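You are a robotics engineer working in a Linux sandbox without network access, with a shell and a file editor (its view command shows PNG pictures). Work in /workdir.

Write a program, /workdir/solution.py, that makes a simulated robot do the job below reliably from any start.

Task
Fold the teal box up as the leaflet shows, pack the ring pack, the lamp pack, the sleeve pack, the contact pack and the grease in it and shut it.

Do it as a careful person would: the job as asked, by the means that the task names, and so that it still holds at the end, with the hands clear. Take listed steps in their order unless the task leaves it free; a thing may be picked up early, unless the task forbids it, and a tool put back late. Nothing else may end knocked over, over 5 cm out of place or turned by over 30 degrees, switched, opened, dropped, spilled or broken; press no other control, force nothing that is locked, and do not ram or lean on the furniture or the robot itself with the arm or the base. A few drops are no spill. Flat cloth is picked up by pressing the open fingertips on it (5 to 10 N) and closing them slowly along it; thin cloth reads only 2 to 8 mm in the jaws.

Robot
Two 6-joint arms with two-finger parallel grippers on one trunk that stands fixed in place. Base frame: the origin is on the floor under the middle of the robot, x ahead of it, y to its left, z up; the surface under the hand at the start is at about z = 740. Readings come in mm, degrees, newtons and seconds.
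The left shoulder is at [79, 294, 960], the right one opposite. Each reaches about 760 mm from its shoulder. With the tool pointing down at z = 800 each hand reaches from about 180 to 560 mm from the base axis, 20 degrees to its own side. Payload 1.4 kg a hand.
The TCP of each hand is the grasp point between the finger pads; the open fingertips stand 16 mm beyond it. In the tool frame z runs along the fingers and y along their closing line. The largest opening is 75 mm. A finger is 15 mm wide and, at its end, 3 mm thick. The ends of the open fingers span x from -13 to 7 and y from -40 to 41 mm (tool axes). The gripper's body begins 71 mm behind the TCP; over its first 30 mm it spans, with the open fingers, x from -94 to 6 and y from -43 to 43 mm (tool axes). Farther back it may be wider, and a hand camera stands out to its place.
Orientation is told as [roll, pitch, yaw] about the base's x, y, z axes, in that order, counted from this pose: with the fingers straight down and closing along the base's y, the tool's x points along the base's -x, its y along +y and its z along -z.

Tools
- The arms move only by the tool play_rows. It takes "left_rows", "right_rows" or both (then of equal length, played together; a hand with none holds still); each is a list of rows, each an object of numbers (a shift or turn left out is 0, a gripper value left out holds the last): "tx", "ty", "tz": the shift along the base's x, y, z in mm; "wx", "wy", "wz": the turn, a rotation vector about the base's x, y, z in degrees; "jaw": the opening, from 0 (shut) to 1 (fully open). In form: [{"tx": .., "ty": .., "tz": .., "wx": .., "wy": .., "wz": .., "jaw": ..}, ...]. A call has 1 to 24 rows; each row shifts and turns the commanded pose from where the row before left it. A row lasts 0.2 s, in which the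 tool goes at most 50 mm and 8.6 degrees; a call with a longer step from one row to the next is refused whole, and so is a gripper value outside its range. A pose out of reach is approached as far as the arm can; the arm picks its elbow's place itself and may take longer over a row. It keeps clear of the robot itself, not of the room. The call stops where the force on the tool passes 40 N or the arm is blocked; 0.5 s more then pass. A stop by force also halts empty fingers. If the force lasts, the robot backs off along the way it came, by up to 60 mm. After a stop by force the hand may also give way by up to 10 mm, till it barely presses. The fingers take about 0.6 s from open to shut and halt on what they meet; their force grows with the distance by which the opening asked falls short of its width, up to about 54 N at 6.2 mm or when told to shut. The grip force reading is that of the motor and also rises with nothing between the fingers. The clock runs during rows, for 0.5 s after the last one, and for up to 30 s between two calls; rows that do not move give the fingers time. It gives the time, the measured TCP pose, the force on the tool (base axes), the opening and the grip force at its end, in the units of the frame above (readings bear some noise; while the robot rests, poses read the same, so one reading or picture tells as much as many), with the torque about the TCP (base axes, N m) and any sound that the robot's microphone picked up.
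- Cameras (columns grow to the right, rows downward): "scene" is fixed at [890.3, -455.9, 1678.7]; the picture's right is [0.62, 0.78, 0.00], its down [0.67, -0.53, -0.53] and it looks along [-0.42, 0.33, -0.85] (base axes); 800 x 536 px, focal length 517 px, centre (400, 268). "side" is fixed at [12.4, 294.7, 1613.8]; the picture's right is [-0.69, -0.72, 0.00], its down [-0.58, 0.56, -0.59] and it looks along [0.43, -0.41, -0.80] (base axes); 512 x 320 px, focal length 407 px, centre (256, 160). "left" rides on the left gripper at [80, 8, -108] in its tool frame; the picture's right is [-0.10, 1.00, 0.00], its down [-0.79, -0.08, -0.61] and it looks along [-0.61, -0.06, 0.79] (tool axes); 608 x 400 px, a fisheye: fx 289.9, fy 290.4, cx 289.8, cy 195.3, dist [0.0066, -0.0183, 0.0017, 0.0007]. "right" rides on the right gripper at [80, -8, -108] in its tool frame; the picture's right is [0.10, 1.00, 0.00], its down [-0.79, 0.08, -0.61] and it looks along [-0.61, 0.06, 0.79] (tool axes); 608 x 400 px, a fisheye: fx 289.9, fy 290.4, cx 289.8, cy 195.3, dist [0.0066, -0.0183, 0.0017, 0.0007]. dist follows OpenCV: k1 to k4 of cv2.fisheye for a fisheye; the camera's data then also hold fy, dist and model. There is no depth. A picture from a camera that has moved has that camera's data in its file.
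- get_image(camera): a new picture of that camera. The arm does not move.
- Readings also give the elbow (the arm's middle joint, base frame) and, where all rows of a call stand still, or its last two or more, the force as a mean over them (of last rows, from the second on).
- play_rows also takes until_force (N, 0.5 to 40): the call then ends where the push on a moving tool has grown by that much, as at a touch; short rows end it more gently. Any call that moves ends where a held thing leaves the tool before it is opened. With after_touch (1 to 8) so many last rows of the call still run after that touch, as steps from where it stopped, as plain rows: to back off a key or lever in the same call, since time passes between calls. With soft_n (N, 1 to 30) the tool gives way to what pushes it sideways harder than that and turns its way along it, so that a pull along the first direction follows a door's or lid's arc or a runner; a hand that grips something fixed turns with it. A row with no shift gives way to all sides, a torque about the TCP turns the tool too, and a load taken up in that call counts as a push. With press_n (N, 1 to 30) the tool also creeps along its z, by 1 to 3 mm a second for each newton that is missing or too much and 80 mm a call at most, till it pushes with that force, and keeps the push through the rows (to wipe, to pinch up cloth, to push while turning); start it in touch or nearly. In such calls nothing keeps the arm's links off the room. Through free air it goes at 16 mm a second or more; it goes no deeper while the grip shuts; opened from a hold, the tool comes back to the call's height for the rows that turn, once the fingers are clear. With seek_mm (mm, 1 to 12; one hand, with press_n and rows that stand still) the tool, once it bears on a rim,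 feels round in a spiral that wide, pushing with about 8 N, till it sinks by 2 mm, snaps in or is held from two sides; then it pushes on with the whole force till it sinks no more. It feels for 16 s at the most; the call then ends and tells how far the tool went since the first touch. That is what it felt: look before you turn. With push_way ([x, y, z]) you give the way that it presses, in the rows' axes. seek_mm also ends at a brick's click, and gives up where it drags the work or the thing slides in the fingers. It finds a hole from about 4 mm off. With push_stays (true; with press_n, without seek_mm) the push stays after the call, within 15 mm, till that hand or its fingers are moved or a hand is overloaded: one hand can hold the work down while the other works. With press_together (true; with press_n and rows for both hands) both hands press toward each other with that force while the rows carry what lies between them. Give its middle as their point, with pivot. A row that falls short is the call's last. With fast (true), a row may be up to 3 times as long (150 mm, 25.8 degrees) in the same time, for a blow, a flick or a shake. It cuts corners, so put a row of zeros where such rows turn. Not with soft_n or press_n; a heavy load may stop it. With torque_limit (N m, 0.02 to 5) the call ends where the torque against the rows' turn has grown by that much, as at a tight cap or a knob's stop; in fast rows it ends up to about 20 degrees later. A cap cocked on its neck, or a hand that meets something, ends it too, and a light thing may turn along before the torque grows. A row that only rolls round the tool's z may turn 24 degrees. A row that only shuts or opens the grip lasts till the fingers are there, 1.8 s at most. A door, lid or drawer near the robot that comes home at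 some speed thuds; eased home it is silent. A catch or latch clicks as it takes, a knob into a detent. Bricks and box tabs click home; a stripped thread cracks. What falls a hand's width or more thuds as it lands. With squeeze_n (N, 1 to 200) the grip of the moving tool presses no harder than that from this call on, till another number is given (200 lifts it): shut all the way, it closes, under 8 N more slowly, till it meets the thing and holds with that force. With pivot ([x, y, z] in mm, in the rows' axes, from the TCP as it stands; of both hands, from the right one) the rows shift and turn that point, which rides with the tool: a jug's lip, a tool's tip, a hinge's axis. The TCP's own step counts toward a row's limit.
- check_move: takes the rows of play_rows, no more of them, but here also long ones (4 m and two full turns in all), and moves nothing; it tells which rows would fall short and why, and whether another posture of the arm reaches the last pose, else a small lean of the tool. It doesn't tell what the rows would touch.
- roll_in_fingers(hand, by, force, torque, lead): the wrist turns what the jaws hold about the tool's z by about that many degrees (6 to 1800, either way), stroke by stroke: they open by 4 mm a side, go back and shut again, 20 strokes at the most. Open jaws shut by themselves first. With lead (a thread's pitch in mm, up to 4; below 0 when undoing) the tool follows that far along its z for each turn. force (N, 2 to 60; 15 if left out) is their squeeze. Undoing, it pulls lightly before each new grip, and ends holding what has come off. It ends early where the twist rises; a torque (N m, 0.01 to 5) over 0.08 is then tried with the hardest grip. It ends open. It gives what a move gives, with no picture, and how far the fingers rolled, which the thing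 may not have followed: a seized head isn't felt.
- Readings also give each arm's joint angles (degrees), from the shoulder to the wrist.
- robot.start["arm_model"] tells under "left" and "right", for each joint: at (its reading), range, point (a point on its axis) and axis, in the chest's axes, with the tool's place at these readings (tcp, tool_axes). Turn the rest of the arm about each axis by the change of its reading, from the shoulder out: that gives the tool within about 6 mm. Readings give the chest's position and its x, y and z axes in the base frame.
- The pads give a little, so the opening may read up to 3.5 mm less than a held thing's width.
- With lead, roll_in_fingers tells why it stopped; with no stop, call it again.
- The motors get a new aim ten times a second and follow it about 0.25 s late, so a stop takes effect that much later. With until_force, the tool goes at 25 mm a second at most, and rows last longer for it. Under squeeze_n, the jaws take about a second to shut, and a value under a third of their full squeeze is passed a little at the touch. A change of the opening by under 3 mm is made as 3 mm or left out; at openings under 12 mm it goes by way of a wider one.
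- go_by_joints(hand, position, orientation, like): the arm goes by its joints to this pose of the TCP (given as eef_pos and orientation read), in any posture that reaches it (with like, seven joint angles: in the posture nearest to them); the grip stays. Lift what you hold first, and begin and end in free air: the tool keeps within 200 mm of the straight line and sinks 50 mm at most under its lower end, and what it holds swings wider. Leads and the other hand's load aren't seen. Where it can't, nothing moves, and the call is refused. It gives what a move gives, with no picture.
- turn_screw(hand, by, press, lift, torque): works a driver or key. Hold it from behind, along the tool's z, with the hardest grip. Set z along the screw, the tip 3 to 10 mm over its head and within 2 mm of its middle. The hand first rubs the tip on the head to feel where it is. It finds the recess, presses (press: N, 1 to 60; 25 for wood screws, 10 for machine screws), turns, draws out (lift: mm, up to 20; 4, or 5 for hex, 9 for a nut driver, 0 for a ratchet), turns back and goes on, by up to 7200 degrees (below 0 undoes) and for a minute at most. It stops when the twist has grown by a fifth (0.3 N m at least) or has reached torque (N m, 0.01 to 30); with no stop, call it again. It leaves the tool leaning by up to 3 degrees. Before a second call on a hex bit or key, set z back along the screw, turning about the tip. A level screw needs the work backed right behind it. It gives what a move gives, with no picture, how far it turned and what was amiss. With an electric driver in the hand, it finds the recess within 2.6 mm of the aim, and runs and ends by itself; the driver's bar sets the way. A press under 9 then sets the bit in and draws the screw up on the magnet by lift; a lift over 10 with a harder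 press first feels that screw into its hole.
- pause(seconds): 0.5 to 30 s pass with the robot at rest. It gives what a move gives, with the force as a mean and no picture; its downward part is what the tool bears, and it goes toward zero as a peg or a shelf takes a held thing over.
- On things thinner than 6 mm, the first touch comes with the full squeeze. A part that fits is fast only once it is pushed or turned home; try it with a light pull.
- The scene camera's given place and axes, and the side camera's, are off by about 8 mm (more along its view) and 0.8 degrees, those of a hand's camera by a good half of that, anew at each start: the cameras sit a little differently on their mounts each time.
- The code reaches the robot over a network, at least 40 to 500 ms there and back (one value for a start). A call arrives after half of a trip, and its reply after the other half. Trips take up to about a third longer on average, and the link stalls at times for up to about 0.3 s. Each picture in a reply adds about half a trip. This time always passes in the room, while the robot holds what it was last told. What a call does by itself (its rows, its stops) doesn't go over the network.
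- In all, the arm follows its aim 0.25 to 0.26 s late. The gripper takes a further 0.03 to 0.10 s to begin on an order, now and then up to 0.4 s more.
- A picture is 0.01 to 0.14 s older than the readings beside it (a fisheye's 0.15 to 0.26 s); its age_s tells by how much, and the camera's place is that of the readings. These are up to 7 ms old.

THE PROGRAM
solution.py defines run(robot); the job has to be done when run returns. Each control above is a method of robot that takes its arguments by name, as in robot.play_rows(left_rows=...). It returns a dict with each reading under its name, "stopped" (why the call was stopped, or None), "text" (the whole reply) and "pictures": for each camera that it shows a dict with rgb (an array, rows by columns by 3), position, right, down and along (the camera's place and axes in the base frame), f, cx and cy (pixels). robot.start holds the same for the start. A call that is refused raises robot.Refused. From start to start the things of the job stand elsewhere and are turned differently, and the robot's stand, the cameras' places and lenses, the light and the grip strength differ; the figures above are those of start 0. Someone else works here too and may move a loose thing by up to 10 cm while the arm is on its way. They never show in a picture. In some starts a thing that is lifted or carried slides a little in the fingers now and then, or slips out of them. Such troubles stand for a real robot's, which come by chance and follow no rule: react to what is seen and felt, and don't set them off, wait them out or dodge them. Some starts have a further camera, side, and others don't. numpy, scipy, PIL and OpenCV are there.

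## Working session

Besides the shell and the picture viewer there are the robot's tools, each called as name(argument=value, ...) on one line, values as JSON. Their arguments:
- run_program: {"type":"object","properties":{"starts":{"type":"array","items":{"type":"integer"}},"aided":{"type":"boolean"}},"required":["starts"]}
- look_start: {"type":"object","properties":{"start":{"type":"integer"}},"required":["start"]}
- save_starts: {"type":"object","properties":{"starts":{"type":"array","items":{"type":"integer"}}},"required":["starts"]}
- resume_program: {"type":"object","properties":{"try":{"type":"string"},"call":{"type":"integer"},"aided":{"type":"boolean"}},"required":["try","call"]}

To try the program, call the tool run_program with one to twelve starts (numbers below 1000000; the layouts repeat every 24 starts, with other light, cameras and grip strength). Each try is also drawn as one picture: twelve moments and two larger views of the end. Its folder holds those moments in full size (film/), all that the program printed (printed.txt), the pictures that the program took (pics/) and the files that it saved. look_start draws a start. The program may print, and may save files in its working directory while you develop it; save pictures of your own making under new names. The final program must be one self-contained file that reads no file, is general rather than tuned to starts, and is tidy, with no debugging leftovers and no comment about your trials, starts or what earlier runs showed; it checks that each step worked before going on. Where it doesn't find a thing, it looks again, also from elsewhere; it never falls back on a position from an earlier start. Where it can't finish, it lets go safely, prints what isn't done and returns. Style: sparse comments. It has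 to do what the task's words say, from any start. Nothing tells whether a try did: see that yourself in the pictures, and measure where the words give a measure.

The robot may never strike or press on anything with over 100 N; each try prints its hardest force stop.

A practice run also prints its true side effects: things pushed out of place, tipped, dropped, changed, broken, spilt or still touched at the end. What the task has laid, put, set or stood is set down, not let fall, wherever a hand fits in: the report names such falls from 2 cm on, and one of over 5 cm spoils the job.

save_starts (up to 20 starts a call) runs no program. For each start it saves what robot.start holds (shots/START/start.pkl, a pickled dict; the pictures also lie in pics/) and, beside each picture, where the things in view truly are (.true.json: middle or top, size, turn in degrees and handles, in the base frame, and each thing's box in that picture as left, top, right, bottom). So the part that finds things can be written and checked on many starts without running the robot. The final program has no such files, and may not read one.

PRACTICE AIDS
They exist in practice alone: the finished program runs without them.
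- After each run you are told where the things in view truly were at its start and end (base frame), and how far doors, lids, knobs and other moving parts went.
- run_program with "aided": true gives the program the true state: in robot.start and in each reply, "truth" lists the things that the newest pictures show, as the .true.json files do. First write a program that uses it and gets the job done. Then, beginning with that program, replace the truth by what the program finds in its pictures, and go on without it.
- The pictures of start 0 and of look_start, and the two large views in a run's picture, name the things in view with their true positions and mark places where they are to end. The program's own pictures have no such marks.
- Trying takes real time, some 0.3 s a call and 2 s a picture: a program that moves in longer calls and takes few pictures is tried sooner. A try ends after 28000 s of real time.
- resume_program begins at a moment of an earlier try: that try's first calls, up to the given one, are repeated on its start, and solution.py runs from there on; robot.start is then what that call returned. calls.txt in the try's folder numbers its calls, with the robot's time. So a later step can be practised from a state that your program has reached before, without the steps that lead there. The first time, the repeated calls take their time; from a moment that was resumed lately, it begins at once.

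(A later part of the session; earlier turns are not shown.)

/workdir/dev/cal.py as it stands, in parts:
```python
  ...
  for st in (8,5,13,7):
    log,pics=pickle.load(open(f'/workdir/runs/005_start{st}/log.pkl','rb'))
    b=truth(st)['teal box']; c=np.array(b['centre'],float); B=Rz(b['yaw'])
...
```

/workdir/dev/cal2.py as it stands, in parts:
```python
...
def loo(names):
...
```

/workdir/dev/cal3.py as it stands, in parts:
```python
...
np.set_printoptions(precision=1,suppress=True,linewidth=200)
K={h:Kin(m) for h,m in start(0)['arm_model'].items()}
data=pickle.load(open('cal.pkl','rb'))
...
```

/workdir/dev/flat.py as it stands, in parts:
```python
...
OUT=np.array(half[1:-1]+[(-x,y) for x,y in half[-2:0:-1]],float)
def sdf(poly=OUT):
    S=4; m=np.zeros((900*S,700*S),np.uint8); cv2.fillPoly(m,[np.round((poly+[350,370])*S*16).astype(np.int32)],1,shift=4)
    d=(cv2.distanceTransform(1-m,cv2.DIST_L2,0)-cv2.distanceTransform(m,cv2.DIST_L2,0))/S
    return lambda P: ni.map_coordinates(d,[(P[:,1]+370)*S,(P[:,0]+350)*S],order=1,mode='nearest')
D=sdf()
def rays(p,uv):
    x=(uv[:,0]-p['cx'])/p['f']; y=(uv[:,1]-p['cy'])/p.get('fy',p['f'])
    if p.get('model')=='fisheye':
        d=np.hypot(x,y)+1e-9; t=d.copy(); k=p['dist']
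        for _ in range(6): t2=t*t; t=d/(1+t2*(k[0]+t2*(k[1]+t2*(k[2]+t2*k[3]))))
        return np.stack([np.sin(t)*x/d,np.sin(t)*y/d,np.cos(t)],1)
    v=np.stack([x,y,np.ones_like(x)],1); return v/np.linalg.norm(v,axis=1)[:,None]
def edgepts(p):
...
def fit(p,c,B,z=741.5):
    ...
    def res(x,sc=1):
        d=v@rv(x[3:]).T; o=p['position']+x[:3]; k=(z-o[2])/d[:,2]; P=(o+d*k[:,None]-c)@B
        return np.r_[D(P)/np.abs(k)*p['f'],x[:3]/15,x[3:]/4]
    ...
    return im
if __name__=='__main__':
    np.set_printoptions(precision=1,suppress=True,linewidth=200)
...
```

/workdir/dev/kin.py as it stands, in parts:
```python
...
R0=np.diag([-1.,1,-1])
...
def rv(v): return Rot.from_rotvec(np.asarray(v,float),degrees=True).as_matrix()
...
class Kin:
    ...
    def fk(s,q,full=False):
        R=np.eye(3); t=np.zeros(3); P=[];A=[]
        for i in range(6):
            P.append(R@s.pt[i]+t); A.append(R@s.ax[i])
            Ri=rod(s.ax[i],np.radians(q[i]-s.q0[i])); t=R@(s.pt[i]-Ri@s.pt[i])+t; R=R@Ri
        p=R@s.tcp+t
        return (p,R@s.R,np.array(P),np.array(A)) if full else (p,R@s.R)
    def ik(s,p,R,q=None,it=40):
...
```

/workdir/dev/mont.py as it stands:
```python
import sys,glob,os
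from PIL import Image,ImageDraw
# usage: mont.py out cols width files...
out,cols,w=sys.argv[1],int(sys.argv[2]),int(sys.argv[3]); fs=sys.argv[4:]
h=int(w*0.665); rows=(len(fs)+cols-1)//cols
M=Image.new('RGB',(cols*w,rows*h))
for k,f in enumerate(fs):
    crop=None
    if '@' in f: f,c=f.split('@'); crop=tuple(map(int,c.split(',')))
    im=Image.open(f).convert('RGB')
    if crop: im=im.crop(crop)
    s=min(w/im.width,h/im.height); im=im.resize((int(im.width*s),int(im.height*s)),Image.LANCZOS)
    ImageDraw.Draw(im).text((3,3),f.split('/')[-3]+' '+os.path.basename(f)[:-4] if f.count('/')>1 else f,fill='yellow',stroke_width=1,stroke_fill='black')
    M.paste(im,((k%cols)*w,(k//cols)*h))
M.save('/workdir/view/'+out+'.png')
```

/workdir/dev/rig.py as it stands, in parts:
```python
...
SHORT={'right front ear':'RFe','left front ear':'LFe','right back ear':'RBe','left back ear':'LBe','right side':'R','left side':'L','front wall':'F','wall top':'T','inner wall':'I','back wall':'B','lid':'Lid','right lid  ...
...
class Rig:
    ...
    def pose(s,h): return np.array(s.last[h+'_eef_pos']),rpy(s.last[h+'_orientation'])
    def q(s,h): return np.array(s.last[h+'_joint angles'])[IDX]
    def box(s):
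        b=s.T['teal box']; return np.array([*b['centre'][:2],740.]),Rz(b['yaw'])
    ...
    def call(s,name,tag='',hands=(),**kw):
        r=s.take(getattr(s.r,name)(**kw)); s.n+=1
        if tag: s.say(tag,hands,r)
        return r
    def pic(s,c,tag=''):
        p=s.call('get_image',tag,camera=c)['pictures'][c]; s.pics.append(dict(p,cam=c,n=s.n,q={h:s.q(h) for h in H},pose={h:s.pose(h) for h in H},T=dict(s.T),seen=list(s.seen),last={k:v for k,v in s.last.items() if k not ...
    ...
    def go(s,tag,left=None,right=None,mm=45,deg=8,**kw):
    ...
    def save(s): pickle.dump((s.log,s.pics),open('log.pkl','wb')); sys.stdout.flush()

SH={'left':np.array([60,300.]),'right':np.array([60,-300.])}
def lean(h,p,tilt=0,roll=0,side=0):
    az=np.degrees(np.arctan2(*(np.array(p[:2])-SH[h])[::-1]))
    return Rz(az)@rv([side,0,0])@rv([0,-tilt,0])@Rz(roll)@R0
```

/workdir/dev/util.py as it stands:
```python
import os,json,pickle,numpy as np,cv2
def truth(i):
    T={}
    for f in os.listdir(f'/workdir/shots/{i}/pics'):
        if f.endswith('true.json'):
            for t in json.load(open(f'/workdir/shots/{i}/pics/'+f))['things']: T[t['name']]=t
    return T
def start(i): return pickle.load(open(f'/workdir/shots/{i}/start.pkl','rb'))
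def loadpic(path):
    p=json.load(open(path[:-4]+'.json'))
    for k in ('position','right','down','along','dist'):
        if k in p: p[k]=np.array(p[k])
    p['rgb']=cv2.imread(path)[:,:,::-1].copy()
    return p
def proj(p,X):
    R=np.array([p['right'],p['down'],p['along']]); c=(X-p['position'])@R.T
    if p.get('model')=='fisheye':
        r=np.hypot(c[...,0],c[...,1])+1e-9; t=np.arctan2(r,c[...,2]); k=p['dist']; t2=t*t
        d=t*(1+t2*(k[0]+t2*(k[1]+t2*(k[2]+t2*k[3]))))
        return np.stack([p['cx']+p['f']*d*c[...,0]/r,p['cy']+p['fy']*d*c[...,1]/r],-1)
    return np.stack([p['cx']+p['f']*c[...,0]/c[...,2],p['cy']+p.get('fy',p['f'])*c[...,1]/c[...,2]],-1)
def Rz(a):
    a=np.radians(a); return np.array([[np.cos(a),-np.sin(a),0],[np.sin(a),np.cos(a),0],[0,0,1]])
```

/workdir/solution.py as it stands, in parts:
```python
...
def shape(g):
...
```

View /workdir/view/a.png

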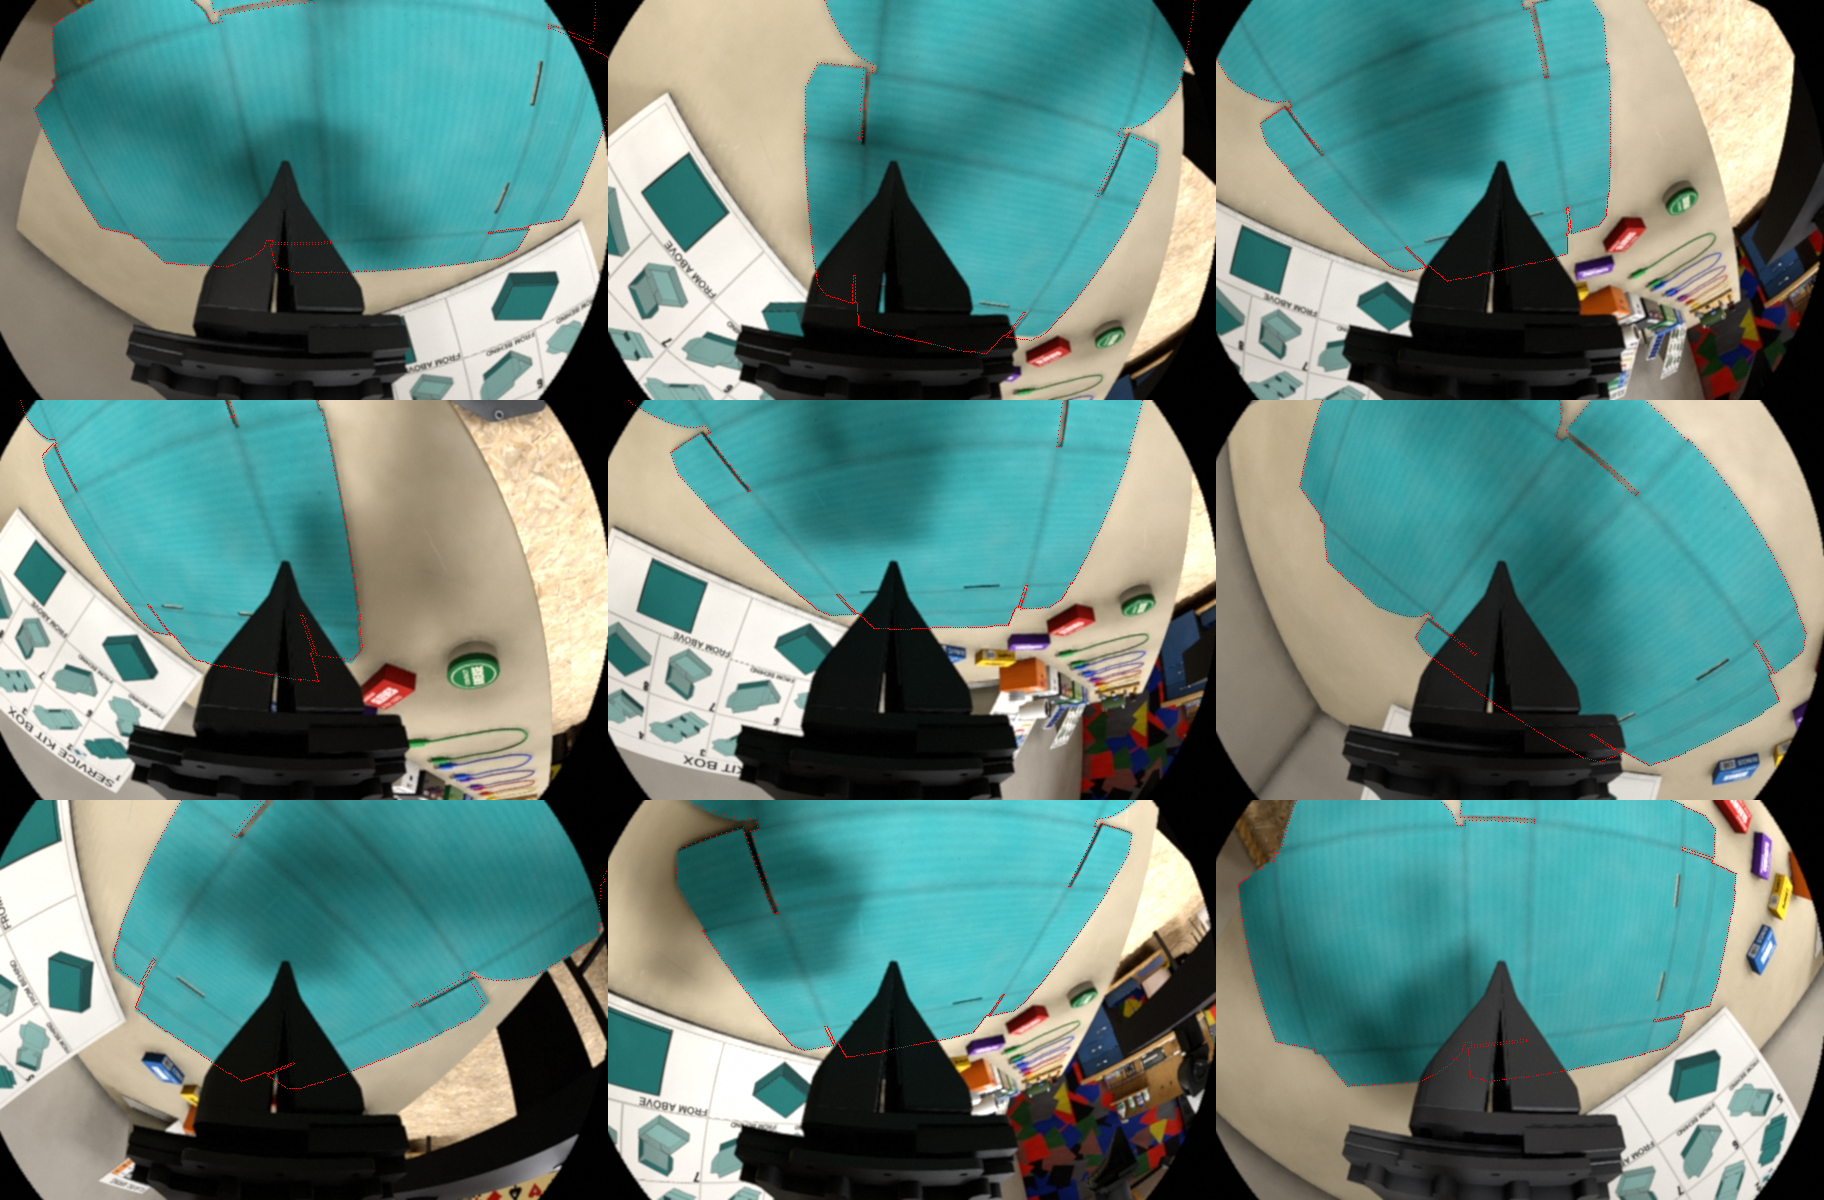

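```bash
cd /workdir/dev; cat > cal4.py <<'E'
from flat import *; from rig import H
np.set_printoptions(precision=1,suppress=True,linewidth=200)
K={h:Kin(m) for h,m in start(0)['arm_model'].items()}
data=pickle.load(open('cal.pkl','rb'))
CR=lambda p: np.array([p['right'],p['down'],p['along']]).T
def edge(v,o,R,c,B,f,z=741.5):
    d=v@R.T; k=(z-o[2])/np.minimum(d[:,2],-0.05); P=(o+d*k[:,None]-c)@B
    return D(P)/np.abs(k)*f
for (st,h),Ds in data.items():
    k=K[h]
    d0=Ds[0]; pm=d0['pose'][1].T@(d0['cam']['position']-d0['pose'][0]); Rm=d0['pose'][1].T@CR(d0['cam'])
    for d in Ds:
        d['v']=rays(d['cam'],d['uv'][::3]); d['fk']=k.fk(d['q'])
        p,R,P,A=k.fk(d['q'],True); com=[(P[1]+P[2])/2,(P[2]+P[3])/2,P[4],p+R@[-44,0,-110]]; m=[1.2,1.0,.5,1.0]; first=[1,2,3,5]
        d['g']=np.array([sum(A[j]@np.cross(cm-P[j],[0,0,-9.81e-3*mm]) for cm,mm,f in zip(com,m,first) if f>=j) for j in range(6)])
    def cam(d,x):
        p,R=k.fk(d['q']+x[:6]+x[15:21]*d['g']); pt=d['pose'][0]+p-d['fk'][0]+x[12:15]; Rt=R@d['fk'][1].T@d['pose'][1]
        return pt+Rt@(pm+x[6:9]),Rt@rv(x[9:12])@Rm
    def res(x,sg): 
        r=np.concatenate([edge(d['v'],*cam(d,x),d['c'],d['B'],290) for d in Ds]); r=r/np.sqrt(1+(r/fs)**2)**.8
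        return np.r_[r*.3,x/sg]
    x=np.zeros(21)
    for mode,sg in enumerate(([3]*6+[3]*3+[.4]*3+[.01]*3+[.001]*6,[3]*6+[3]*3+[.4]*3+[5]*3+[.001]*6,[3]*6+[3]*3+[.4]*3+[.01]*3+[.5]*6)):
        for fs in ((10,3,1) if mode==0 else (1,)): x=least_squares(res,x,args=(np.array(sg),),x_scale=np.array(sg),max_nfev=15).x
        E=[]
        for d in Ds:
            o,R=cam(d,x); y=least_squares(lambda y: np.r_[edge(d['v'],o+y[:3],rv(y[3:])@R,d['c'],d['B'],290),y[:3]/10,y[3:]/3],np.zeros(6),loss='cauchy').x
            E.append(np.r_[y[:3]+(rv(y[3:])-np.eye(3))@R@[0,-17,147],y[3:]])
        print(st,h,mode,'off',x[:6],'mnt',x[6:12],'w',x[12:15],'k',x[15:],'tip rms',np.sqrt(np.mean(np.square(E),0)))
E
time python3 cal4.py
```

```text
8 right 0 off [-0.9  1.5  0.   1.5 -0.3 -5.9] mnt [-3.7  0.2  0.1 -0.6  0.  -0.2] w [ 0. -0. -0.] k [-0. -0. -0.  0.  0. -0.] tip rms [2.5 3.2 2.2 0.4 0.6 0.4]
8 right 1 off [-1.   1.5 -0.1  1.8 -0.4 -6.1] mnt [-4.   0.1  0.2 -0.7  0.   0. ] w [0.6 0.4 0. ] k [-0. -0. -0.  0.  0. -0.] tip rms [2.2 3.2 1.8 0.4 0.4 0.4]
8 right 2 off [-1.   2.3 -0.1  2.2 -0.4 -6. ] mnt [-3.9  0.1  0.3 -0.6  0.  -0. ] w [0. 0. 0.] k [ 0.  -0.  -0.2  0.4 -0.4 -0. ] tip rms [2.1 2.2 1.8 0.2 0.5 0.4]
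8 left 0 off [ 0.3 -0.7 -0.  -1.   0.5  0.1] mnt [-0.1 -1.7 -0.5  0.  -0.5  0.4] w [-0.  0.  0.] k [-0.  0. -0. -0.  0.  0.] tip rms [2.1 1.5 2.3 0.6 0.7 0.5]
8 left 1 off [ 0.2 -0.7  0.1 -1.4  0.5  0.1] mnt [ 0.  -2.5 -0.7 -0.  -0.5  0.4] w [-0.8  0.  -0.1] k [-0.  0.  0. -0.  0. -0.] tip rms [2.  2.2 1.5 0.6 0.6 0.5]
8 left 2 off [ 0.5 -1.6  0.1 -1.9  0.8  0. ] mnt [ 0.1 -3.4 -0.6 -0.  -0.4  0.1] w [-0.  0.  0.] k [-0.   0.1  0.1 -0.3  0.7 -0. ] tip rms [2.3 0.7 1.  0.4 0.4 0.5]
5 right 0 off [ 0.   1.3 -0.   2.   2.4 -2.2] mnt [-3.3 -0.3  0.1  0.1 -0.   0. ] w [ 0.  0. -0.] k [ 0. -0. -0.  0. -0.  0.] tip rms [6.4 3.6 4.7 1.  1.8 1.2]
5 right 1 off [ 0.3  1.2 -0.   2.4  2.4 -2.4] mnt [-6.  -0.7  0.1  0.1  0.1  0.1] w [ 0.9  0.1 -0.2] k [-0. -0. -0.  0.  0.  0.] tip rms [6.  3.1 2.5 0.8 1.6 0.6]
5 right 2 off [ 0.3  1.6 -0.1  3.1  2.  -2.6] mnt [-8.1 -0.9  0.1  0.3  0.2 -0. ] w [ 0. -0.  0.] k [-0.  -0.  -0.1  0.2 -0.2  0. ] tip rms [4.2 1.8 1.9 0.7 1.2 0.5]
5 left 0 off [-0.7  1.6 -0.1  0.1 -0.6 -0.4] mnt [-3.4 -0.2  0.3  0.4  0.2  1.9] w [ 0. -0. -0.] k [-0.  0. -0.  0. -0.  0.] tip rms [2.6 1.9 0.6 0.2 0.2 0.4]
5 left 1 off [-0.6  1.5 -0.1  0.2 -0.6 -1. ] mnt [-6.  -0.   0.4  0.4  0.4  1.5] w [ 0.8 -0.2 -0. ] k [ 0.  0. -0.  0. -0. -0.] tip rms [1.5 1.1 0.7 0.2 0.2 0.3]
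5 left 2 off [-0.6  1.8 -0.   0.4 -0.6 -1.5] mnt [-6.1 -0.   0.1  0.5  0.5  1.1] w [ 0. -0. -0.] k [-0.   0.  -0.2  0.2 -0.3 -0. ] tip rms [1.1 1.3 0.9 0.2 0.2 0.2]
13 right 0 off [ 0.1 -1.6  0.1 -0.3 -0.1  0. ] mnt [ 1.5 -0.5 -6.8  0.9  0.1  0.8] w [-0.  0.  0.] k [ 0.  0.  0. -0.  0. -0.] tip rms [6.1 2.6 2.4 0.6 1.  0.5]
13 right 1 off [ 0.  -1.4  0.  -0.4 -0.2  0.2] mnt [ 2.7 -0.8 -9.3  0.9  0.1  0.6] w [-0.3  0.1 -0.1] k [-0.  0.  0. -0.  0. -0.] tip rms [2.8 1.7 2.5 0.6 0.8 0.4]
13 right 2 off [-0.  -2.   0.1 -0.7 -0.2  0.1] mnt [  6.4  -0.6 -13.4   0.8  -0.    0.6] w [-0.  0.  0.] k [-0.   0.1 -0.1  0.   1.1 -0. ] tip rms [3.5 1.4 2.2 0.4 0.7 0.4]
13 left 0 off [ 0.8 -0.2 -0.1 -1.4  0.9 -0.2] mnt [ 1.5 -0.  -0.7 -0.8 -0.   0.8] w [-0. -0.  0.] k [ 0.  0.  0. -0.  0. -0.] tip rms [2.  1.4 1.5 0.4 0.7 0.2]
13 left 1 off [ 1.  -0.1 -0.  -1.7  1.2 -0.2] mnt [ 2.5 -0.  -1.1 -0.7 -0.1  0.8] w [-0.7  0.6  0. ] k [ 0.  0.  0. -0.  0. -0.] tip rms [2.1 0.9 1.5 0.4 0.5 0.2]
13 left 2 off [ 0.9 -0.9  0.  -1.9  1.2 -0.5] mnt [ 2.9 -0.1 -1.2 -0.7 -0.   0.7] w [-0. -0.  0.] k [ 0.   0.   0.1 -0.1  0.5 -0. ] tip rms [1.9 1.3 1.3 0.4 0.6 0.2]
7 right 0 off [-0.1 -0.1  0.3 -0.8 -0.4 -0. ] mnt [ 6.1  0.  -1.5  0.2 -0.6 -0.1] w [-0. -0. -0.] k [ 0.  0.  0. -0.  0. -0.] tip rms [0.6 0.5 0.5 0.2 0.2 0.1]
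7 right 1 off [-0.1 -0.1  0.4 -1.  -0.4  0. ] mnt [ 5.7  0.  -1.8  0.3 -0.5 -0.2] w [-0.5 -0.3  0. ] k [ 0.  0.  0. -0.  0. -0.] tip rms [0.6 0.5 0.5 0.2 0.2 0.1]
7 right 2 off [-0.1 -0.7  0.1 -1.2 -0.3 -0. ] mnt [ 5.8  0.1 -1.6  0.2 -0.5 -0.2] w [-0. -0.  0.] k [-0.   0.   0.1  0.   0.2 -0. ] tip rms [0.6 0.5 0.3 0.1 0.1 0.1]
7 left 0 off [-0.9  0.2  0.1  2.3 -0.   1.1] mnt [ 1.9 -0.1 -1.5  0.   0.1 -0. ] w [0. 0. 0.] k [-0.  0.  0.  0.  0. -0.] tip rms [1.9 2.1 1.3 0.3 0.3 0.6]
7 left 1 off [-0.9  0.4 -0.1  2.5  0.   1. ] mnt [ 2.8 -0.1 -2.5 -0.  -0.  -0. ] w [ 0.5 -0.  -0. ] k [-0.  0.  0.  0.  0.  0.] tip rms [2.  2.3 1.8 0.3 0.3 0.6]
7 left 2 off [-1.   0.2 -0.3  1.9 -0.2  0.9] mnt [ 3.2 -0.2 -2.4 -0.1  0.   0. ] w [-0. -0. -0.] k [ 0.   0.  -0.   1.   0.1  0. ] tip rms [1.3 1.6 1.2 0.3 0.2 0.4]
real	0m40.702s
user	1m13.888s
sys	0m0.165s
```

```bash
cd /workdir/dev; sed -i 's|cv2.distanceTransform(m,cv2.DIST_L2,0))/S|cv2.distanceTransform(m,cv2.DIST_L2,0)).astype(float)/S; d=cv2.GaussianBlur(d,(0,0),1.5)|' flat.py; rm cal.pkl; python3 cal.py | grep -v '^   2' | cut -c1-200; python3 cal2.py | head -2
```

```text
8 right fk-vs-read 0.6 mount [  79.7   -8.3 -107.7] e [0.3 0.3 0.4 0.3 0.3 0.3 0.2 0.3 0.3 0.2 0.3 0.2 0.3 0.2]
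   0 off [-1.3  3.  -4.   4.9 -1.  -5.8] mnt [-4.3  3.5  4.4 -0.1  0.1 -0.2] k  bl  rms [2.  3.6 2.  0.3 0.4 0.2]
   1 off [-1.3  5.2 -5.4  4.8 -1.3 -5.8] mnt [-3.3  3.3  4.7  0.2  0.1 -0.2] k [-0.  -0.2  0.1  1.2 -0.6  0. ] bl  rms [1.4 3.3 1.2 0.3 0.3 0.2]
8 left fk-vs-read 0.7 mount [  78.4    8.5 -107.9] e [0.3 0.3 0.4 0.2 0.3 0.3 0.3 0.2 0.2 0.2 0.4 0.3 0.3 0.3]
   0 off [ 0.9 -1.2  2.7 -4.5  1.2  0.9] mnt [-2.3 -5.  -6.9 -0.3  0.1  0.1] k  bl  rms [2.7 1.9 3.2 0.3 0.4 0.2]
   1 off [ 1.1 -4.3  3.9 -4.2  1.3  1.1] mnt [-2.3 -3.8 -3.1 -0.3  0.2  0.1] k [-0.   0.2 -0.1  0.2  1.  -0. ] bl  rms [1.7 2.1 1.4 0.3 0.5 0.2]
5 right fk-vs-read 0.6 mount [  80.2   -8.2 -106.9] e [0.4 0.3 0.3 0.3 0.3 0.3 0.3 0.2 0.3 0.3 0.2 0.3 0.2 0.3]
   0 off [ 0.1  3.7 -6.4  9.   1.6 -2.9] mnt [-8.6 -0.3  3.5  0.2  0.2 -0. ] k  bl  rms [4.7 5.2 3.4 0.3 0.2 0.2]
   1 off [ 0.   6.2 -7.1  8.2  1.6 -3. ] mnt [-7.9 -0.4  2.8  0.3  0.1 -0. ] k [ 0.  -0.2  0.1  1.1 -1.1  0. ] bl  rms [2.9 5.3 1.6 0.4 0.6 0.2]
5 left fk-vs-read 0.7 mount [  80.4    9.8 -109.1] e [0.5 0.5 0.2 0.2 0.3 0.3 0.3 0.5 0.4 0.4 0.3 0.3 0.3 0.4]
   0 off [-1.   1.5 -1.7  2.1 -1.  -2.6] mnt [-3.5 -4.5  6.3  0.1  0.3  0.2] k  bl  rms [0.8 1.5 1.4 0.2 0.2 0.2]
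   1 off [-1.   1.7 -2.1  2.  -1.  -2.6] mnt [-3.6 -4.4  6.6  0.1  0.3  0.2] k [ 0.  -0.   0.1  0.1 -0.1  0. ] bl  rms [0.8 1.5 1.4 0.2 0.2 0.2]
13 right fk-vs-read 0.6 mount [  78.6   -7.7 -106.8] e [0.3 0.2 0.2 0.3 0.2 0.3 0.1 0.3 0.2 0.2 0.2 0.2 0.3 0.2]
   0 off [ 0.8 -2.3  4.  -5.1  0.3  0.9] mnt [  6.   -4.2 -16.9   0.9  -0.    0.1] k  bl  rms [2.8 2.4 1.6 0.2 0.5 0.2]
   1 off [ 0.7 -4.   4.1 -4.5  0.1  0.8] mnt [  5.7  -3.7 -15.2   1.   -0.    0.1] k [ 0.   0.2 -0.  -0.3  1.8  0. ] bl  rms [1.8 2.3 1.2 0.3 0.6 0.2]
13 left fk-vs-read 0.6 mount [  80.8    6.7 -108.5] e [0.3 0.4 0.3 0.3 0.4 0.3 0.3 0.2 0.2 0.3 0.3 0.3 0.3 0.3]
   0 off [ 1.2 -0.3  1.2 -2.9  1.7 -0.9] mnt [ 1.3 -1.7 -4.  -0.6  0.   0.1] k  bl  rms [1.8 1.5 2.4 0.4 0.4 0.2]
   1 off [ 1.1 -1.  -3.7 -2.9  1.7 -1. ] mnt [ 0.1 -2.5 -2.8 -0.5  0.1  0.1] k [-0.   0.   1.1 -0.7  0.3 -0. ] bl  rms [1.4 1.3 1.8 0.4 0.4 0.2]
7 right fk-vs-read 0.6 mount [  79.9   -7.9 -108.1] e [0.3 0.2 0.3 0.2 0.3 0.3 0.2 0.3 0.2 0.4 0.3 0.2 0.3 0.2]
   0 off [ 0.1 -0.5  1.1 -1.5 -0.1 -0.1] mnt [ 5.2  0.  -1.3  0.1 -0.4 -0. ] k  bl  rms [0.7 1.1 0.9 0.1 0.2 0.1]
   1 off [ 0.1 -1.5  1.  -1.4 -0.1 -0.1] mnt [ 5.   0.1  0.1  0.1 -0.4 -0. ] k [-0.   0.1  0.   0.2  0.9  0. ] bl  rms [0.6 1.1 0.5 0.1 0.2 0.1]
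7 left fk-vs-read 0.6 mount [  79.1    6.4 -108. ] e [0.3 0.2 0.2 0.3 0.3 0.3 0.2 0.3 0.4 0.2 0.2 0.3 0.3 0.3]
   0 off [-1.3  1.8 -2.6  4.  -0.5  0.4] mnt [ 9.5 -2.1 -4.1 -0.2 -0.5  0.1] k  bl  rms [1.7 2.2 1.2 0.3 0.3 0.2]
   1 off [-1.3  1.2 -2.7  3.7 -0.5  0.4] mnt [ 9.2 -2.2 -2.5 -0.3 -0.5  0.1] k [-0.   0.   0.   0.9 -0.3 -0. ] bl  rms [1.3 2.2 1.1 0.3 0.3 0.2]
[(0.92, ('off', 'base')), (0.93, ('off', 'wtr')), (1.22, ('base', 'sin')), (1.26, ('wtr', 'sin')), (1.4, ('off', 'len')), (1.45, ('off', 'gain')), (1.48, ('jrot', 'sin')), (1.49, ('off', 'jrot'))]
[(0.88, ('off', 'base', 'grav')), (0.88, ('off', 'base', 'len')), (0.89, ('off', 'grav', 'wtr')), (0.89, ('off', 'wtr', 'len')), (0.9, ('off', 'base', 'dirn')), (0.91, ('off', 'base', 'bl')), (0.91, ('off', 'jrot', 'base')), (0.91, ('off', 'worldrot', 'base'))]
```

```bash
cd /workdir/dev; cat >> cal2.py <<'E'
  cur=['mnt','off','wtr','grav']; print(loo(cur))
  for st,h,B,y in rows:
    X=np.concatenate([B[n] for n in cur],2).reshape(len(y)*6,-1); w=np.linalg.solve(X.T@X+np.eye(X.shape[1])*.5,X.T@y.ravel())
    print('W',st,h,'mnt',w[:3]*3,w[3:6]*.4,'off',w[6:12]*3,'wtr',w[12:15]*5,'grav',(w[15:]*5))
E
python3 cal2.py | tail -16
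```

```text
[[2.  1.6 1.4 0.5 1.1 0.5]
 [0.8 0.9 1.4 0.4 0.8 0.5]
 [0.8 1.4 0.8 0.6 0.5 0.5]
 [1.2 1.5 1.7 0.6 0.5 0.6]
 [0.7 1.5 0.4 0.3 0.7 0.4]
 [1.7 1.2 1.9 0.7 1.  0.6]
 [0.9 1.1 0.5 0.4 0.6 0.4]
 [1.  1.1 1.4 0.6 0.7 0.5]]
W 8 right mnt [-1.6  4.1  5.2] [ 0.2 -0.2 -0.2] off [-0.5  0.5 -0.3  3.9 -1.4 -5. ] wtr [14.6  0.3 -0.8] grav [ 0.   0.3 -0.7  6.2  3.4  0. ]
W 8 left mnt [-3.1 -2.1 -0.4] [-0.   0.2  0.1] off [ 0.  -0.   0.2 -3.7  1.3  0.1] wtr [-17.6  -1.3   3.8] grav [ 0.   0.7 -1.2  4.8  2.3 -0. ]
W 5 right mnt [-5.2 -0.9 -3.9] [ 0.1 -0.1  0. ] off [ 0.3 -1.4  0.3  6.6  1.3 -2.9] wtr [28.2  4.4 -6.2] grav [ 0.   0.7  0.7  2.6  5.  -0. ]
W 5 left mnt [-2.6 -2.3  5.9] [0.3 0.1 0.1] off [-0.3  1.  -2.1  1.6 -0.7 -2.1] wtr [ 5.1 -0.   1. ] grav [ 0.  -0.3  4.1 -3.3  0.8  0. ]
W 13 right mnt [  6.1  -3.1 -10.7] [ 0.7 -0.   0.1] off [-0.5 -1.6  0.2 -3.8  0.1 -0.2] wtr [-14.2   4.5   2.8] grav [ 0.   0.8  1.5  4.1  7.3 -0. ]
W 13 left mnt [ 2.1 -2.6 -0.2] [-0.6  0.2  0.1] off [ 0.2  1.1 -3.7 -3.9  1.4 -1.7] wtr [-8.3 -3.7 10.6] grav [ 0.  -0.7  9.8 -4.4  3.  -0. ]
W 7 right mnt [ 5.  -0.1 -0.5] [ 0.1 -0.4 -0. ] off [-0.2 -1.4  0.2 -0.8 -0.1 -0.4] wtr [-2.   1.7 -2.7] grav [ 0.   0.8  0.5  2.8  5.2 -0. ]
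W 7 left mnt [ 8.4 -3.  -5.5] [-0.2 -0.6  0.1] off [-0.1 -0.5 -0.4  2.5 -0.4  1.6] wtr [10.4  3.3  1.3] grav [ 0.   0.8  1.3  1.9  3.1 -0. ]
```

```bash
cd /workdir/dev; cat > calib.py <<'E'
from flat import *
CR=lambda p: np.array([p['right'],p['down'],p['along']]).T
SOFT=np.array([0,.07,.08,.4,.45,0])
SG=np.array([.4,.7,.7,3.5,1.2,2.5, 3,3,3, 4,3,4,.35,.35,.35])
def sag(k,q):
    p,R,P,A=k.fk(q,True); com=[(P[1]+P[2])/2,(P[2]+P[3])/2,P[4],p+R@[-44,0,-110]]; m=[1.2,1.0,.5,1.0]; first=[1,2,3,5]
    return SOFT*np.array([sum(A[j]@np.cross(cm-P[j],[0,0,-9.81e-3*mm]) for cm,mm,f in zip(com,m,first) if f>=j) for j in range(6)])
class Cal:
    def __init__(s,k,q0): s.k=k; s.q0=q0; s.x=np.zeros(15); s.views=[]
    def shift(s,x): return x[6:9]+s.k.fk(s.q0)[0]-s.k.fk(s.q0+np.r_[0,0,0,x[3:6]])[0]
    def true(s,q,x=None,g=None,sh=None):
        x=s.x if x is None else x
        p,R=s.k.fk(q+x[:6]+(sag(s.k,q) if g is None else g)); return p+(s.shift(x) if sh is None else sh),R
    def joints(s,p,R,q):
        qq,e=s.k.ik(p-s.shift(s.x),R,q+s.x[:6]); qq=qq-s.x[:6]; return qq-sag(s.k,qq),e
    def add(s,pic,pose,q,c,B):
        q,_=s.k.ik(*pose,q)
        s.views.append(dict(q=q,g=sag(s.k,q),pm=pose[1].T@(pic['position']-pose[0]),Rm=pose[1].T@CR(pic),v=rays(pic,edgepts(pic)[::3]),c=c,B=B))
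    def cam(s,d,x,sh=None):
        p,R=s.true(d['q'],x,d['g'],sh); return p+R@(d['pm']+x[9:12]),R@rv(x[12:])@d['Rm']
    def solve(s):
        def res(x,fs):
            r=[]; sh=s.shift(x)
            for d in s.views:
                o,R=s.cam(d,x,sh); u=d['v']@R.T; k=(741.5-o[2])/np.minimum(u[:,2],-0.05); r.append(D((o+u*k[:,None]-d['c'])@d['B'])/np.abs(k)*290)
            r=np.concatenate(r); s.err=np.median(np.abs(r))
            return np.r_[.25*np.sign(r)*fs*np.sqrt(np.log1p((r/fs)**2)),x/SG]
        for fs in (12,3,1): s.x=least_squares(res,s.x,args=(fs,),x_scale=SG,max_nfev=12).x
if __name__=='__main__':
    np.set_printoptions(precision=1,suppress=True,linewidth=200)
    K={h:Kin(m) for h,m in start(0)['arm_model'].items()}
    for (st,h),Ds in pickle.load(open('cal.pkl','rb')).items():
        log,pics=pickle.load(open(f'/workdir/runs/005_start{st}/log.pkl','rb')); pics=[p for p in pics if p['cam']==h]
        C=Cal(K[h],np.array(log[0][h+'_joint angles'])[IDX])
        for p,d in zip(pics,Ds): C.add(p,p['pose'][h],p['q'][h],d['c'],d['B'])
        V=C.views
        for n in (3,14):
            C.views=V[:n]; C.solve(); E=[]
            for v,d in zip(V,Ds):
                o,R=C.cam(v,C.x); E.append(o+R@[0,-17,147]-d['true']['position']-CR(d['true'])@[0,-17,147])
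            print(st,h,n,C.x,round(C.err,2),np.sqrt(np.mean(np.square(E),0)))
E
time python3 calib.py
```

```text
8 right 3 [-0.6 -0.5  0.4  3.2 -0.7 -4.9  6.5 -7.9  0.6 -2.3  2.1  3.1 -0.3 -0.1 -0.2] 0.55 [1.9 1.2 1.6]
8 right 14 [ -0.5  -0.9  -0.2   3.9  -1.2  -4.9   4.  -13.3  -2.8  -2.8   4.1   3.7   0.2   0.1  -0.4] 0.91 [1.9 1.5 1.1]
8 left 3 [ 0.2 -1.  -0.1 -3.4  1.4  0.2  0.2 -1.  -0.6 -1.5 -1.1  1.2  0.   0.2  0. ] 0.44 [1.8 1.  2.2]
8 left 14 [-0.2 -0.5 -0.2 -3.9  1.3 -0.3 -1.1 -0.8  1.1 -4.4 -1.   2.   0.3  0.3  0. ] 0.54 [0.7 1.2 1.3]
5 right 3 [-0.4 -0.9 -0.4  6.9  0.9 -3.4  3.  -7.7 -0.8 -4.1 -3.  -2.9  0.4 -0.4 -0.1] 0.6 [1.9 1.9 0.9]
5 right 14 [ -0.2  -1.3  -0.2   6.9   1.4  -3.1   3.6 -11.5  -0.2  -4.8  -0.8  -0.8   0.2  -0.2  -0.2] 0.71 [0.9 1.6 0.6]
5 left 3 [-0.3 -0.2 -0.5  1.5 -0.7 -2.2  1.6 -2.2 -0.3 -0.1 -1.6  1.6  0.3 -0.   0.1] 0.51 [2.  1.6 1.7]
5 left 14 [ 0.2 -1.  -0.   1.5 -0.5 -1.8  2.9  5.3  1.2 -3.1 -1.   9.4  0.5  0.1  0.1] 0.86 [1.1 1.3 1.7]
13 right 3 [ 0.3 -1.6 -0.4 -2.7  0.2  0.4 -4.5  4.9  3.5  5.5 -1.1 -4.2  0.6  0.2  0.1] 0.41 [2.3 3.2 1.9]
13 right 14 [ -0.4  -1.1   0.   -3.7   0.1  -0.3  -2.3  11.6  -0.1   5.4  -3.2 -11.2   0.6   0.1   0.2] 0.57 [0.5 1.4 0.5]
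13 left 3 [-0.  -0.2 -0.6 -2.5  1.  -2.1  0.6  2.7  0.8  4.8 -1.7 -5.6 -0.4  0.1  0.1] 0.71 [3.9 1.6 1.6]
13 left 14 [ 0.2 -1.3  0.3 -2.7  1.2 -1.6 -1.9  8.6  0.9  1.6 -1.2  1.2 -0.6  0.3  0.2] 0.97 [1.5 1.2 1.9]
7 right 3 [ 0.3 -0.6 -0.4 -1.1  0.1  0.  -0.4  1.2  0.   3.3 -1.5  0.5  0.1 -0.2  0.1] 0.33 [1.2 1.5 0.9]
7 right 14 [-0.3 -1.  -0.3 -0.8 -0.2 -0.5 -0.8  2.9 -2.1  5.   0.4  0.2  0.1 -0.5  0. ] 0.52 [0.7 1.  0.4]
7 left 3 [-0.  -1.  -0.2  3.3 -0.5  1.6 -1.7  2.8  0.8  6.9 -2.4 -3.8  0.  -0.4  0.1] 0.55 [0.9 1.5 1.5]
7 left 14 [-0.1 -1.  -0.3  3.1 -0.4  1.6 -1.1  3.8 -1.   7.6 -2.3 -4.5 -0.1 -0.5  0.1] 0.69 [1.  0.9 1.5]
real	0m14.355s
user	0m25.961s
sys	0m0.324s
```

```bash
cd /workdir/dev; sed -i 's/s.k=k; s.q0=q0;/s.k=k; s.q0=np.array([0,20,90,70,90,0.]);/' calib.py; python3 calib.py | grep ' 3 \[' | cut -c1-150
cat > rig2.py <<'E'
from rig import *
from calib import Cal
TIP=np.array([0,0,16.])
def ori(az,tilt=0,tdir=0):
    """tool whose body side (-x) points to azimuth az; fingers tipped by tilt toward azimuth tdir"""
    return Rz(tdir)@rv([0,-tilt,0])@Rz(az-tdir)@R0
class Rig2(Rig):
    def __init__(s,robot):
        super().__init__(robot); s.cal={h:Cal(s.K[h],None) for h in H}; s.c,s.B=s.box()
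        s.cf=f'/workdir/dev/cache/cal{s.no}.pkl'; s.known=os.path.exists(s.cf)
        if s.known:
            for h,x in pickle.load(open(s.cf,'rb')).items(): s.cal[h].x=x
    def look(s,h,solve=True):
        p=s.pic(h); s.cal[h].add(p,s.pose(h),s.q(h),s.c,s.B)
        if solve: s.cal[h].solve(); print('cal',h,s.cal[h].x,s.cal[h].err)
    def calibrate(s):
        if s.known: return
        c=s.c
        for dl,dr,tl,rl in (([-120,170,130],[-140,-120,130],10,0),([-60,130,90],[-60,-150,90],25,55),([-90,150,90],[-150,-130,110],0,-50)):
            pl=c+dl; pr=c+dr
            v=pl[:2]-SH['left']; pl[:2]=SH['left']+v*min(1,(460+3.5*tl)/np.linalg.norm(v))
            s.go('',left=[(pl,lean('left',pl,tl,-rl),0),(None,)],right=[(pr,lean('right',pr,tl,rl),0),(None,)])
            for h in H: s.look(h,False)
        for h in H: s.cal[h].solve(); print('cal',h,s.cal[h].x,s.cal[h].err)
        os.makedirs('/workdir/dev/cache',exist_ok=True); pickle.dump({h:s.cal[h].x for h in H},open(s.cf,'wb'))
    def tip(s,h,cmd=False):
        q,_=s.K[h].ik(*(s.cmd[h] if cmd else s.pose(h)),s.q(h)); p,R=s.cal[h].true(q); return s.B.T@(p+R@TIP-s.c),s.B.T@R
    def W(s,h,tip,R):
        Rw=s.B@R; q,e=s.cal[h].joints(s.c+s.B@np.array(tip,float)-Rw@TIP,Rw,s.q(h))
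        if e>1: print('!! reach',h,tip,round(e),q)
        return s.K[h].fk(q)
    def mv(s,tag,left=None,right=None,**kw):
        A={}
        for h,way in (('left',left),('right',right)):
            if not way: continue
            R=s.tip(h,True)[1]; A[h]=[]
            for w in way:
                if len(w)>1 and w[1] is not None: R=w[1]
                A[h].append(((None,None) if w[0] is None else s.W(h,w[0],R))+tuple(w[2:]))
        return s.go(tag,**A,**kw)
    def say(s,tag,hands,r):
        ex=[l for l in r['text'].split('\n') if not re.match(r'(time|left_|right_|chest|left joints|right joints|stopped|taken)',l)]
        o=f"#{s.n} {tag} t={s.last['time']:.0f} {r.get('stopped') or ''} {ex or ''}"
        for h in hands:
            t=s.tip(h)[0]; o+=f" {h[0]}{t} d{t-s.tip(h,True)[0]} F{(s.B.T@s.last[h+'_ft_force']).round().astype(int)} o{s.last[h+'_opening']:.0f}"
        b=s.T['teal box']; o+=f" | {(s.B.T@(b['centre']-s.c)).round().astype(int)} {(b['yaw']-np.degrees(np.arctan2(s.B[1,0],s.B[0,0]))+180)%360-180:.0f} t{b['tilt']} "
        print(o+' '.join(f"{SHORT.get(n[9:],n[9:])}={s.T[n]['now']:.0f}" for n in sorted(s.seen) if abs(s.T[n].get('now',0))>0.6),flush=True)
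E
cat > /workdir/solution.py <<'E'
import sys; sys.path.insert(0,'/workdir/dev')
from rig2 import *
def shape(g):
    g.go('a',left=[([400,170,800],Rz(-70)@rv([0,-25,0])@R0,0)],right=[([430,-150,900],R0,0)])
    g.go('a',left=[([380,130,880],Rz(-70)@rv([0,-40,0])@R0,75)])
    for j in (0,75):
        for roll in (-90,-45,0,45,90):
            g.go('v',right=[([440,-50,790],Rz(20+roll)@R0,j),(None,),(None,),(None,)]); g.pic('left'); g.pic('scene')
def hold(g,p=(-30,-50)):
    R=ori(165,20,165)
    g.mv('',left=[((*p,60),R,0)]); g.mv('hold',left=[((*p,10),),((*p,-12),)],mm=15)
def arc(a,r=53,t=1.5): a=np.radians(a); return np.array([101.5+r*np.cos(a)+t*np.sin(a),40,1.5+r*np.sin(a)-t*np.cos(a)])
def lift(g,tilt,jaw):
    R=ori(-90,tilt,180); off=np.array([1,0,0]) if jaw==0 else None
    low=R@[0,1,0]; low=low*(1 if low[0]>0 else -1)*(jaw/2)
    M=lambda tag,*P,**k: g.mv(tag,right=[(np.array(p,float)-low,R,jaw) for p in P],**k)
    print('low',low)
    M('over',(172,40,70)); hold(g); M('down',(172,40,10),(172,40,-7),mm=15); g.pic('right')
    for x in (163,157,151,145): M('in',(x,40,-5),mm=4)
    g.pic('right')
    for z in (0,5,10,16): M('rise',(145,40,z),mm=4)
    g.pic('right')
    if g.T['teal box right side']['now']<3: return
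    for a in (45,90,120):
        M(f'fold{a}',*[arc(b,45,3) for b in range(30,a+1,15)],mm=10); g.pic('scene')
        M('back',*[arc(b,45,3) for b in range(a,a-46,-15)],mm=10)
        g.call('pause','pause',seconds=2)
def run(robot):
    g=Rig2(robot)
    try:
        if g.no==32: return shape(g)
        g.calibrate()
        lift(g,*{8:(0,0),56:(45,40),80:(30,0),104:(58,20)}[g.no])
    finally: g.save()
E
```

```text
8 right 3 [-0.1 -0.4 -0.4  4.2 -1.  -4.5  1.4  0.3  0.6 -1.9  3.3  4.6 -0.1 -0.2 -0.2] 0.46 [1.8 1.1 1.2]
8 left 3 [ 0.2 -1.  -0.2 -3.4  1.4  0.2 -0.3  0.  -0.  -0.8 -1.1  1.3  0.1  0.2  0. ] 0.43 [2.  1.3 2.3]
5 right 3 [ 0.2 -0.8 -0.4  6.8  1.4 -2.8  0.5  0.1  0.7 -3.  -1.7 -4.   0.1 -0.6 -0. ] 0.49 [1.1 1.3 1.1]
5 left 3 [-0.2 -0.1 -0.6  1.4 -0.7 -2.1  2.2 -3.6 -0.  -0.3 -1.6  2.1  0.3 -0.   0.1] 0.52 [2.  1.5 1.7]
13 right 3 [-0.1 -1.2 -0.2 -3.4  0.2  0.1 -2.3  1.4  4.2  4.9 -2.6 -5.   0.6  0.2  0.1] 0.38 [1.7 2.9 0.7]
13 left 3 [ 0.2  0.1 -1.  -2.8  1.2 -1.8  3.2  0.5  1.1  3.6 -1.1 -3.7 -0.6  0.3  0.1] 0.76 [2.5 1.6 2. ]
7 right 3 [ 0.1 -0.6 -0.3 -1.1  0.1 -0.1  0.2 -0.2  0.1  3.4 -1.8  0.6  0.1 -0.2  0. ] 0.34 [1.2 1.6 1. ]
7 left 3 [ 0.1 -1.  -0.4  3.3 -0.5  1.7 -1.6  1.3  0.8  6.6 -2.9 -3.7 -0.  -0.4  0.1] 0.54 [1.2 1.4 1.5]
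```

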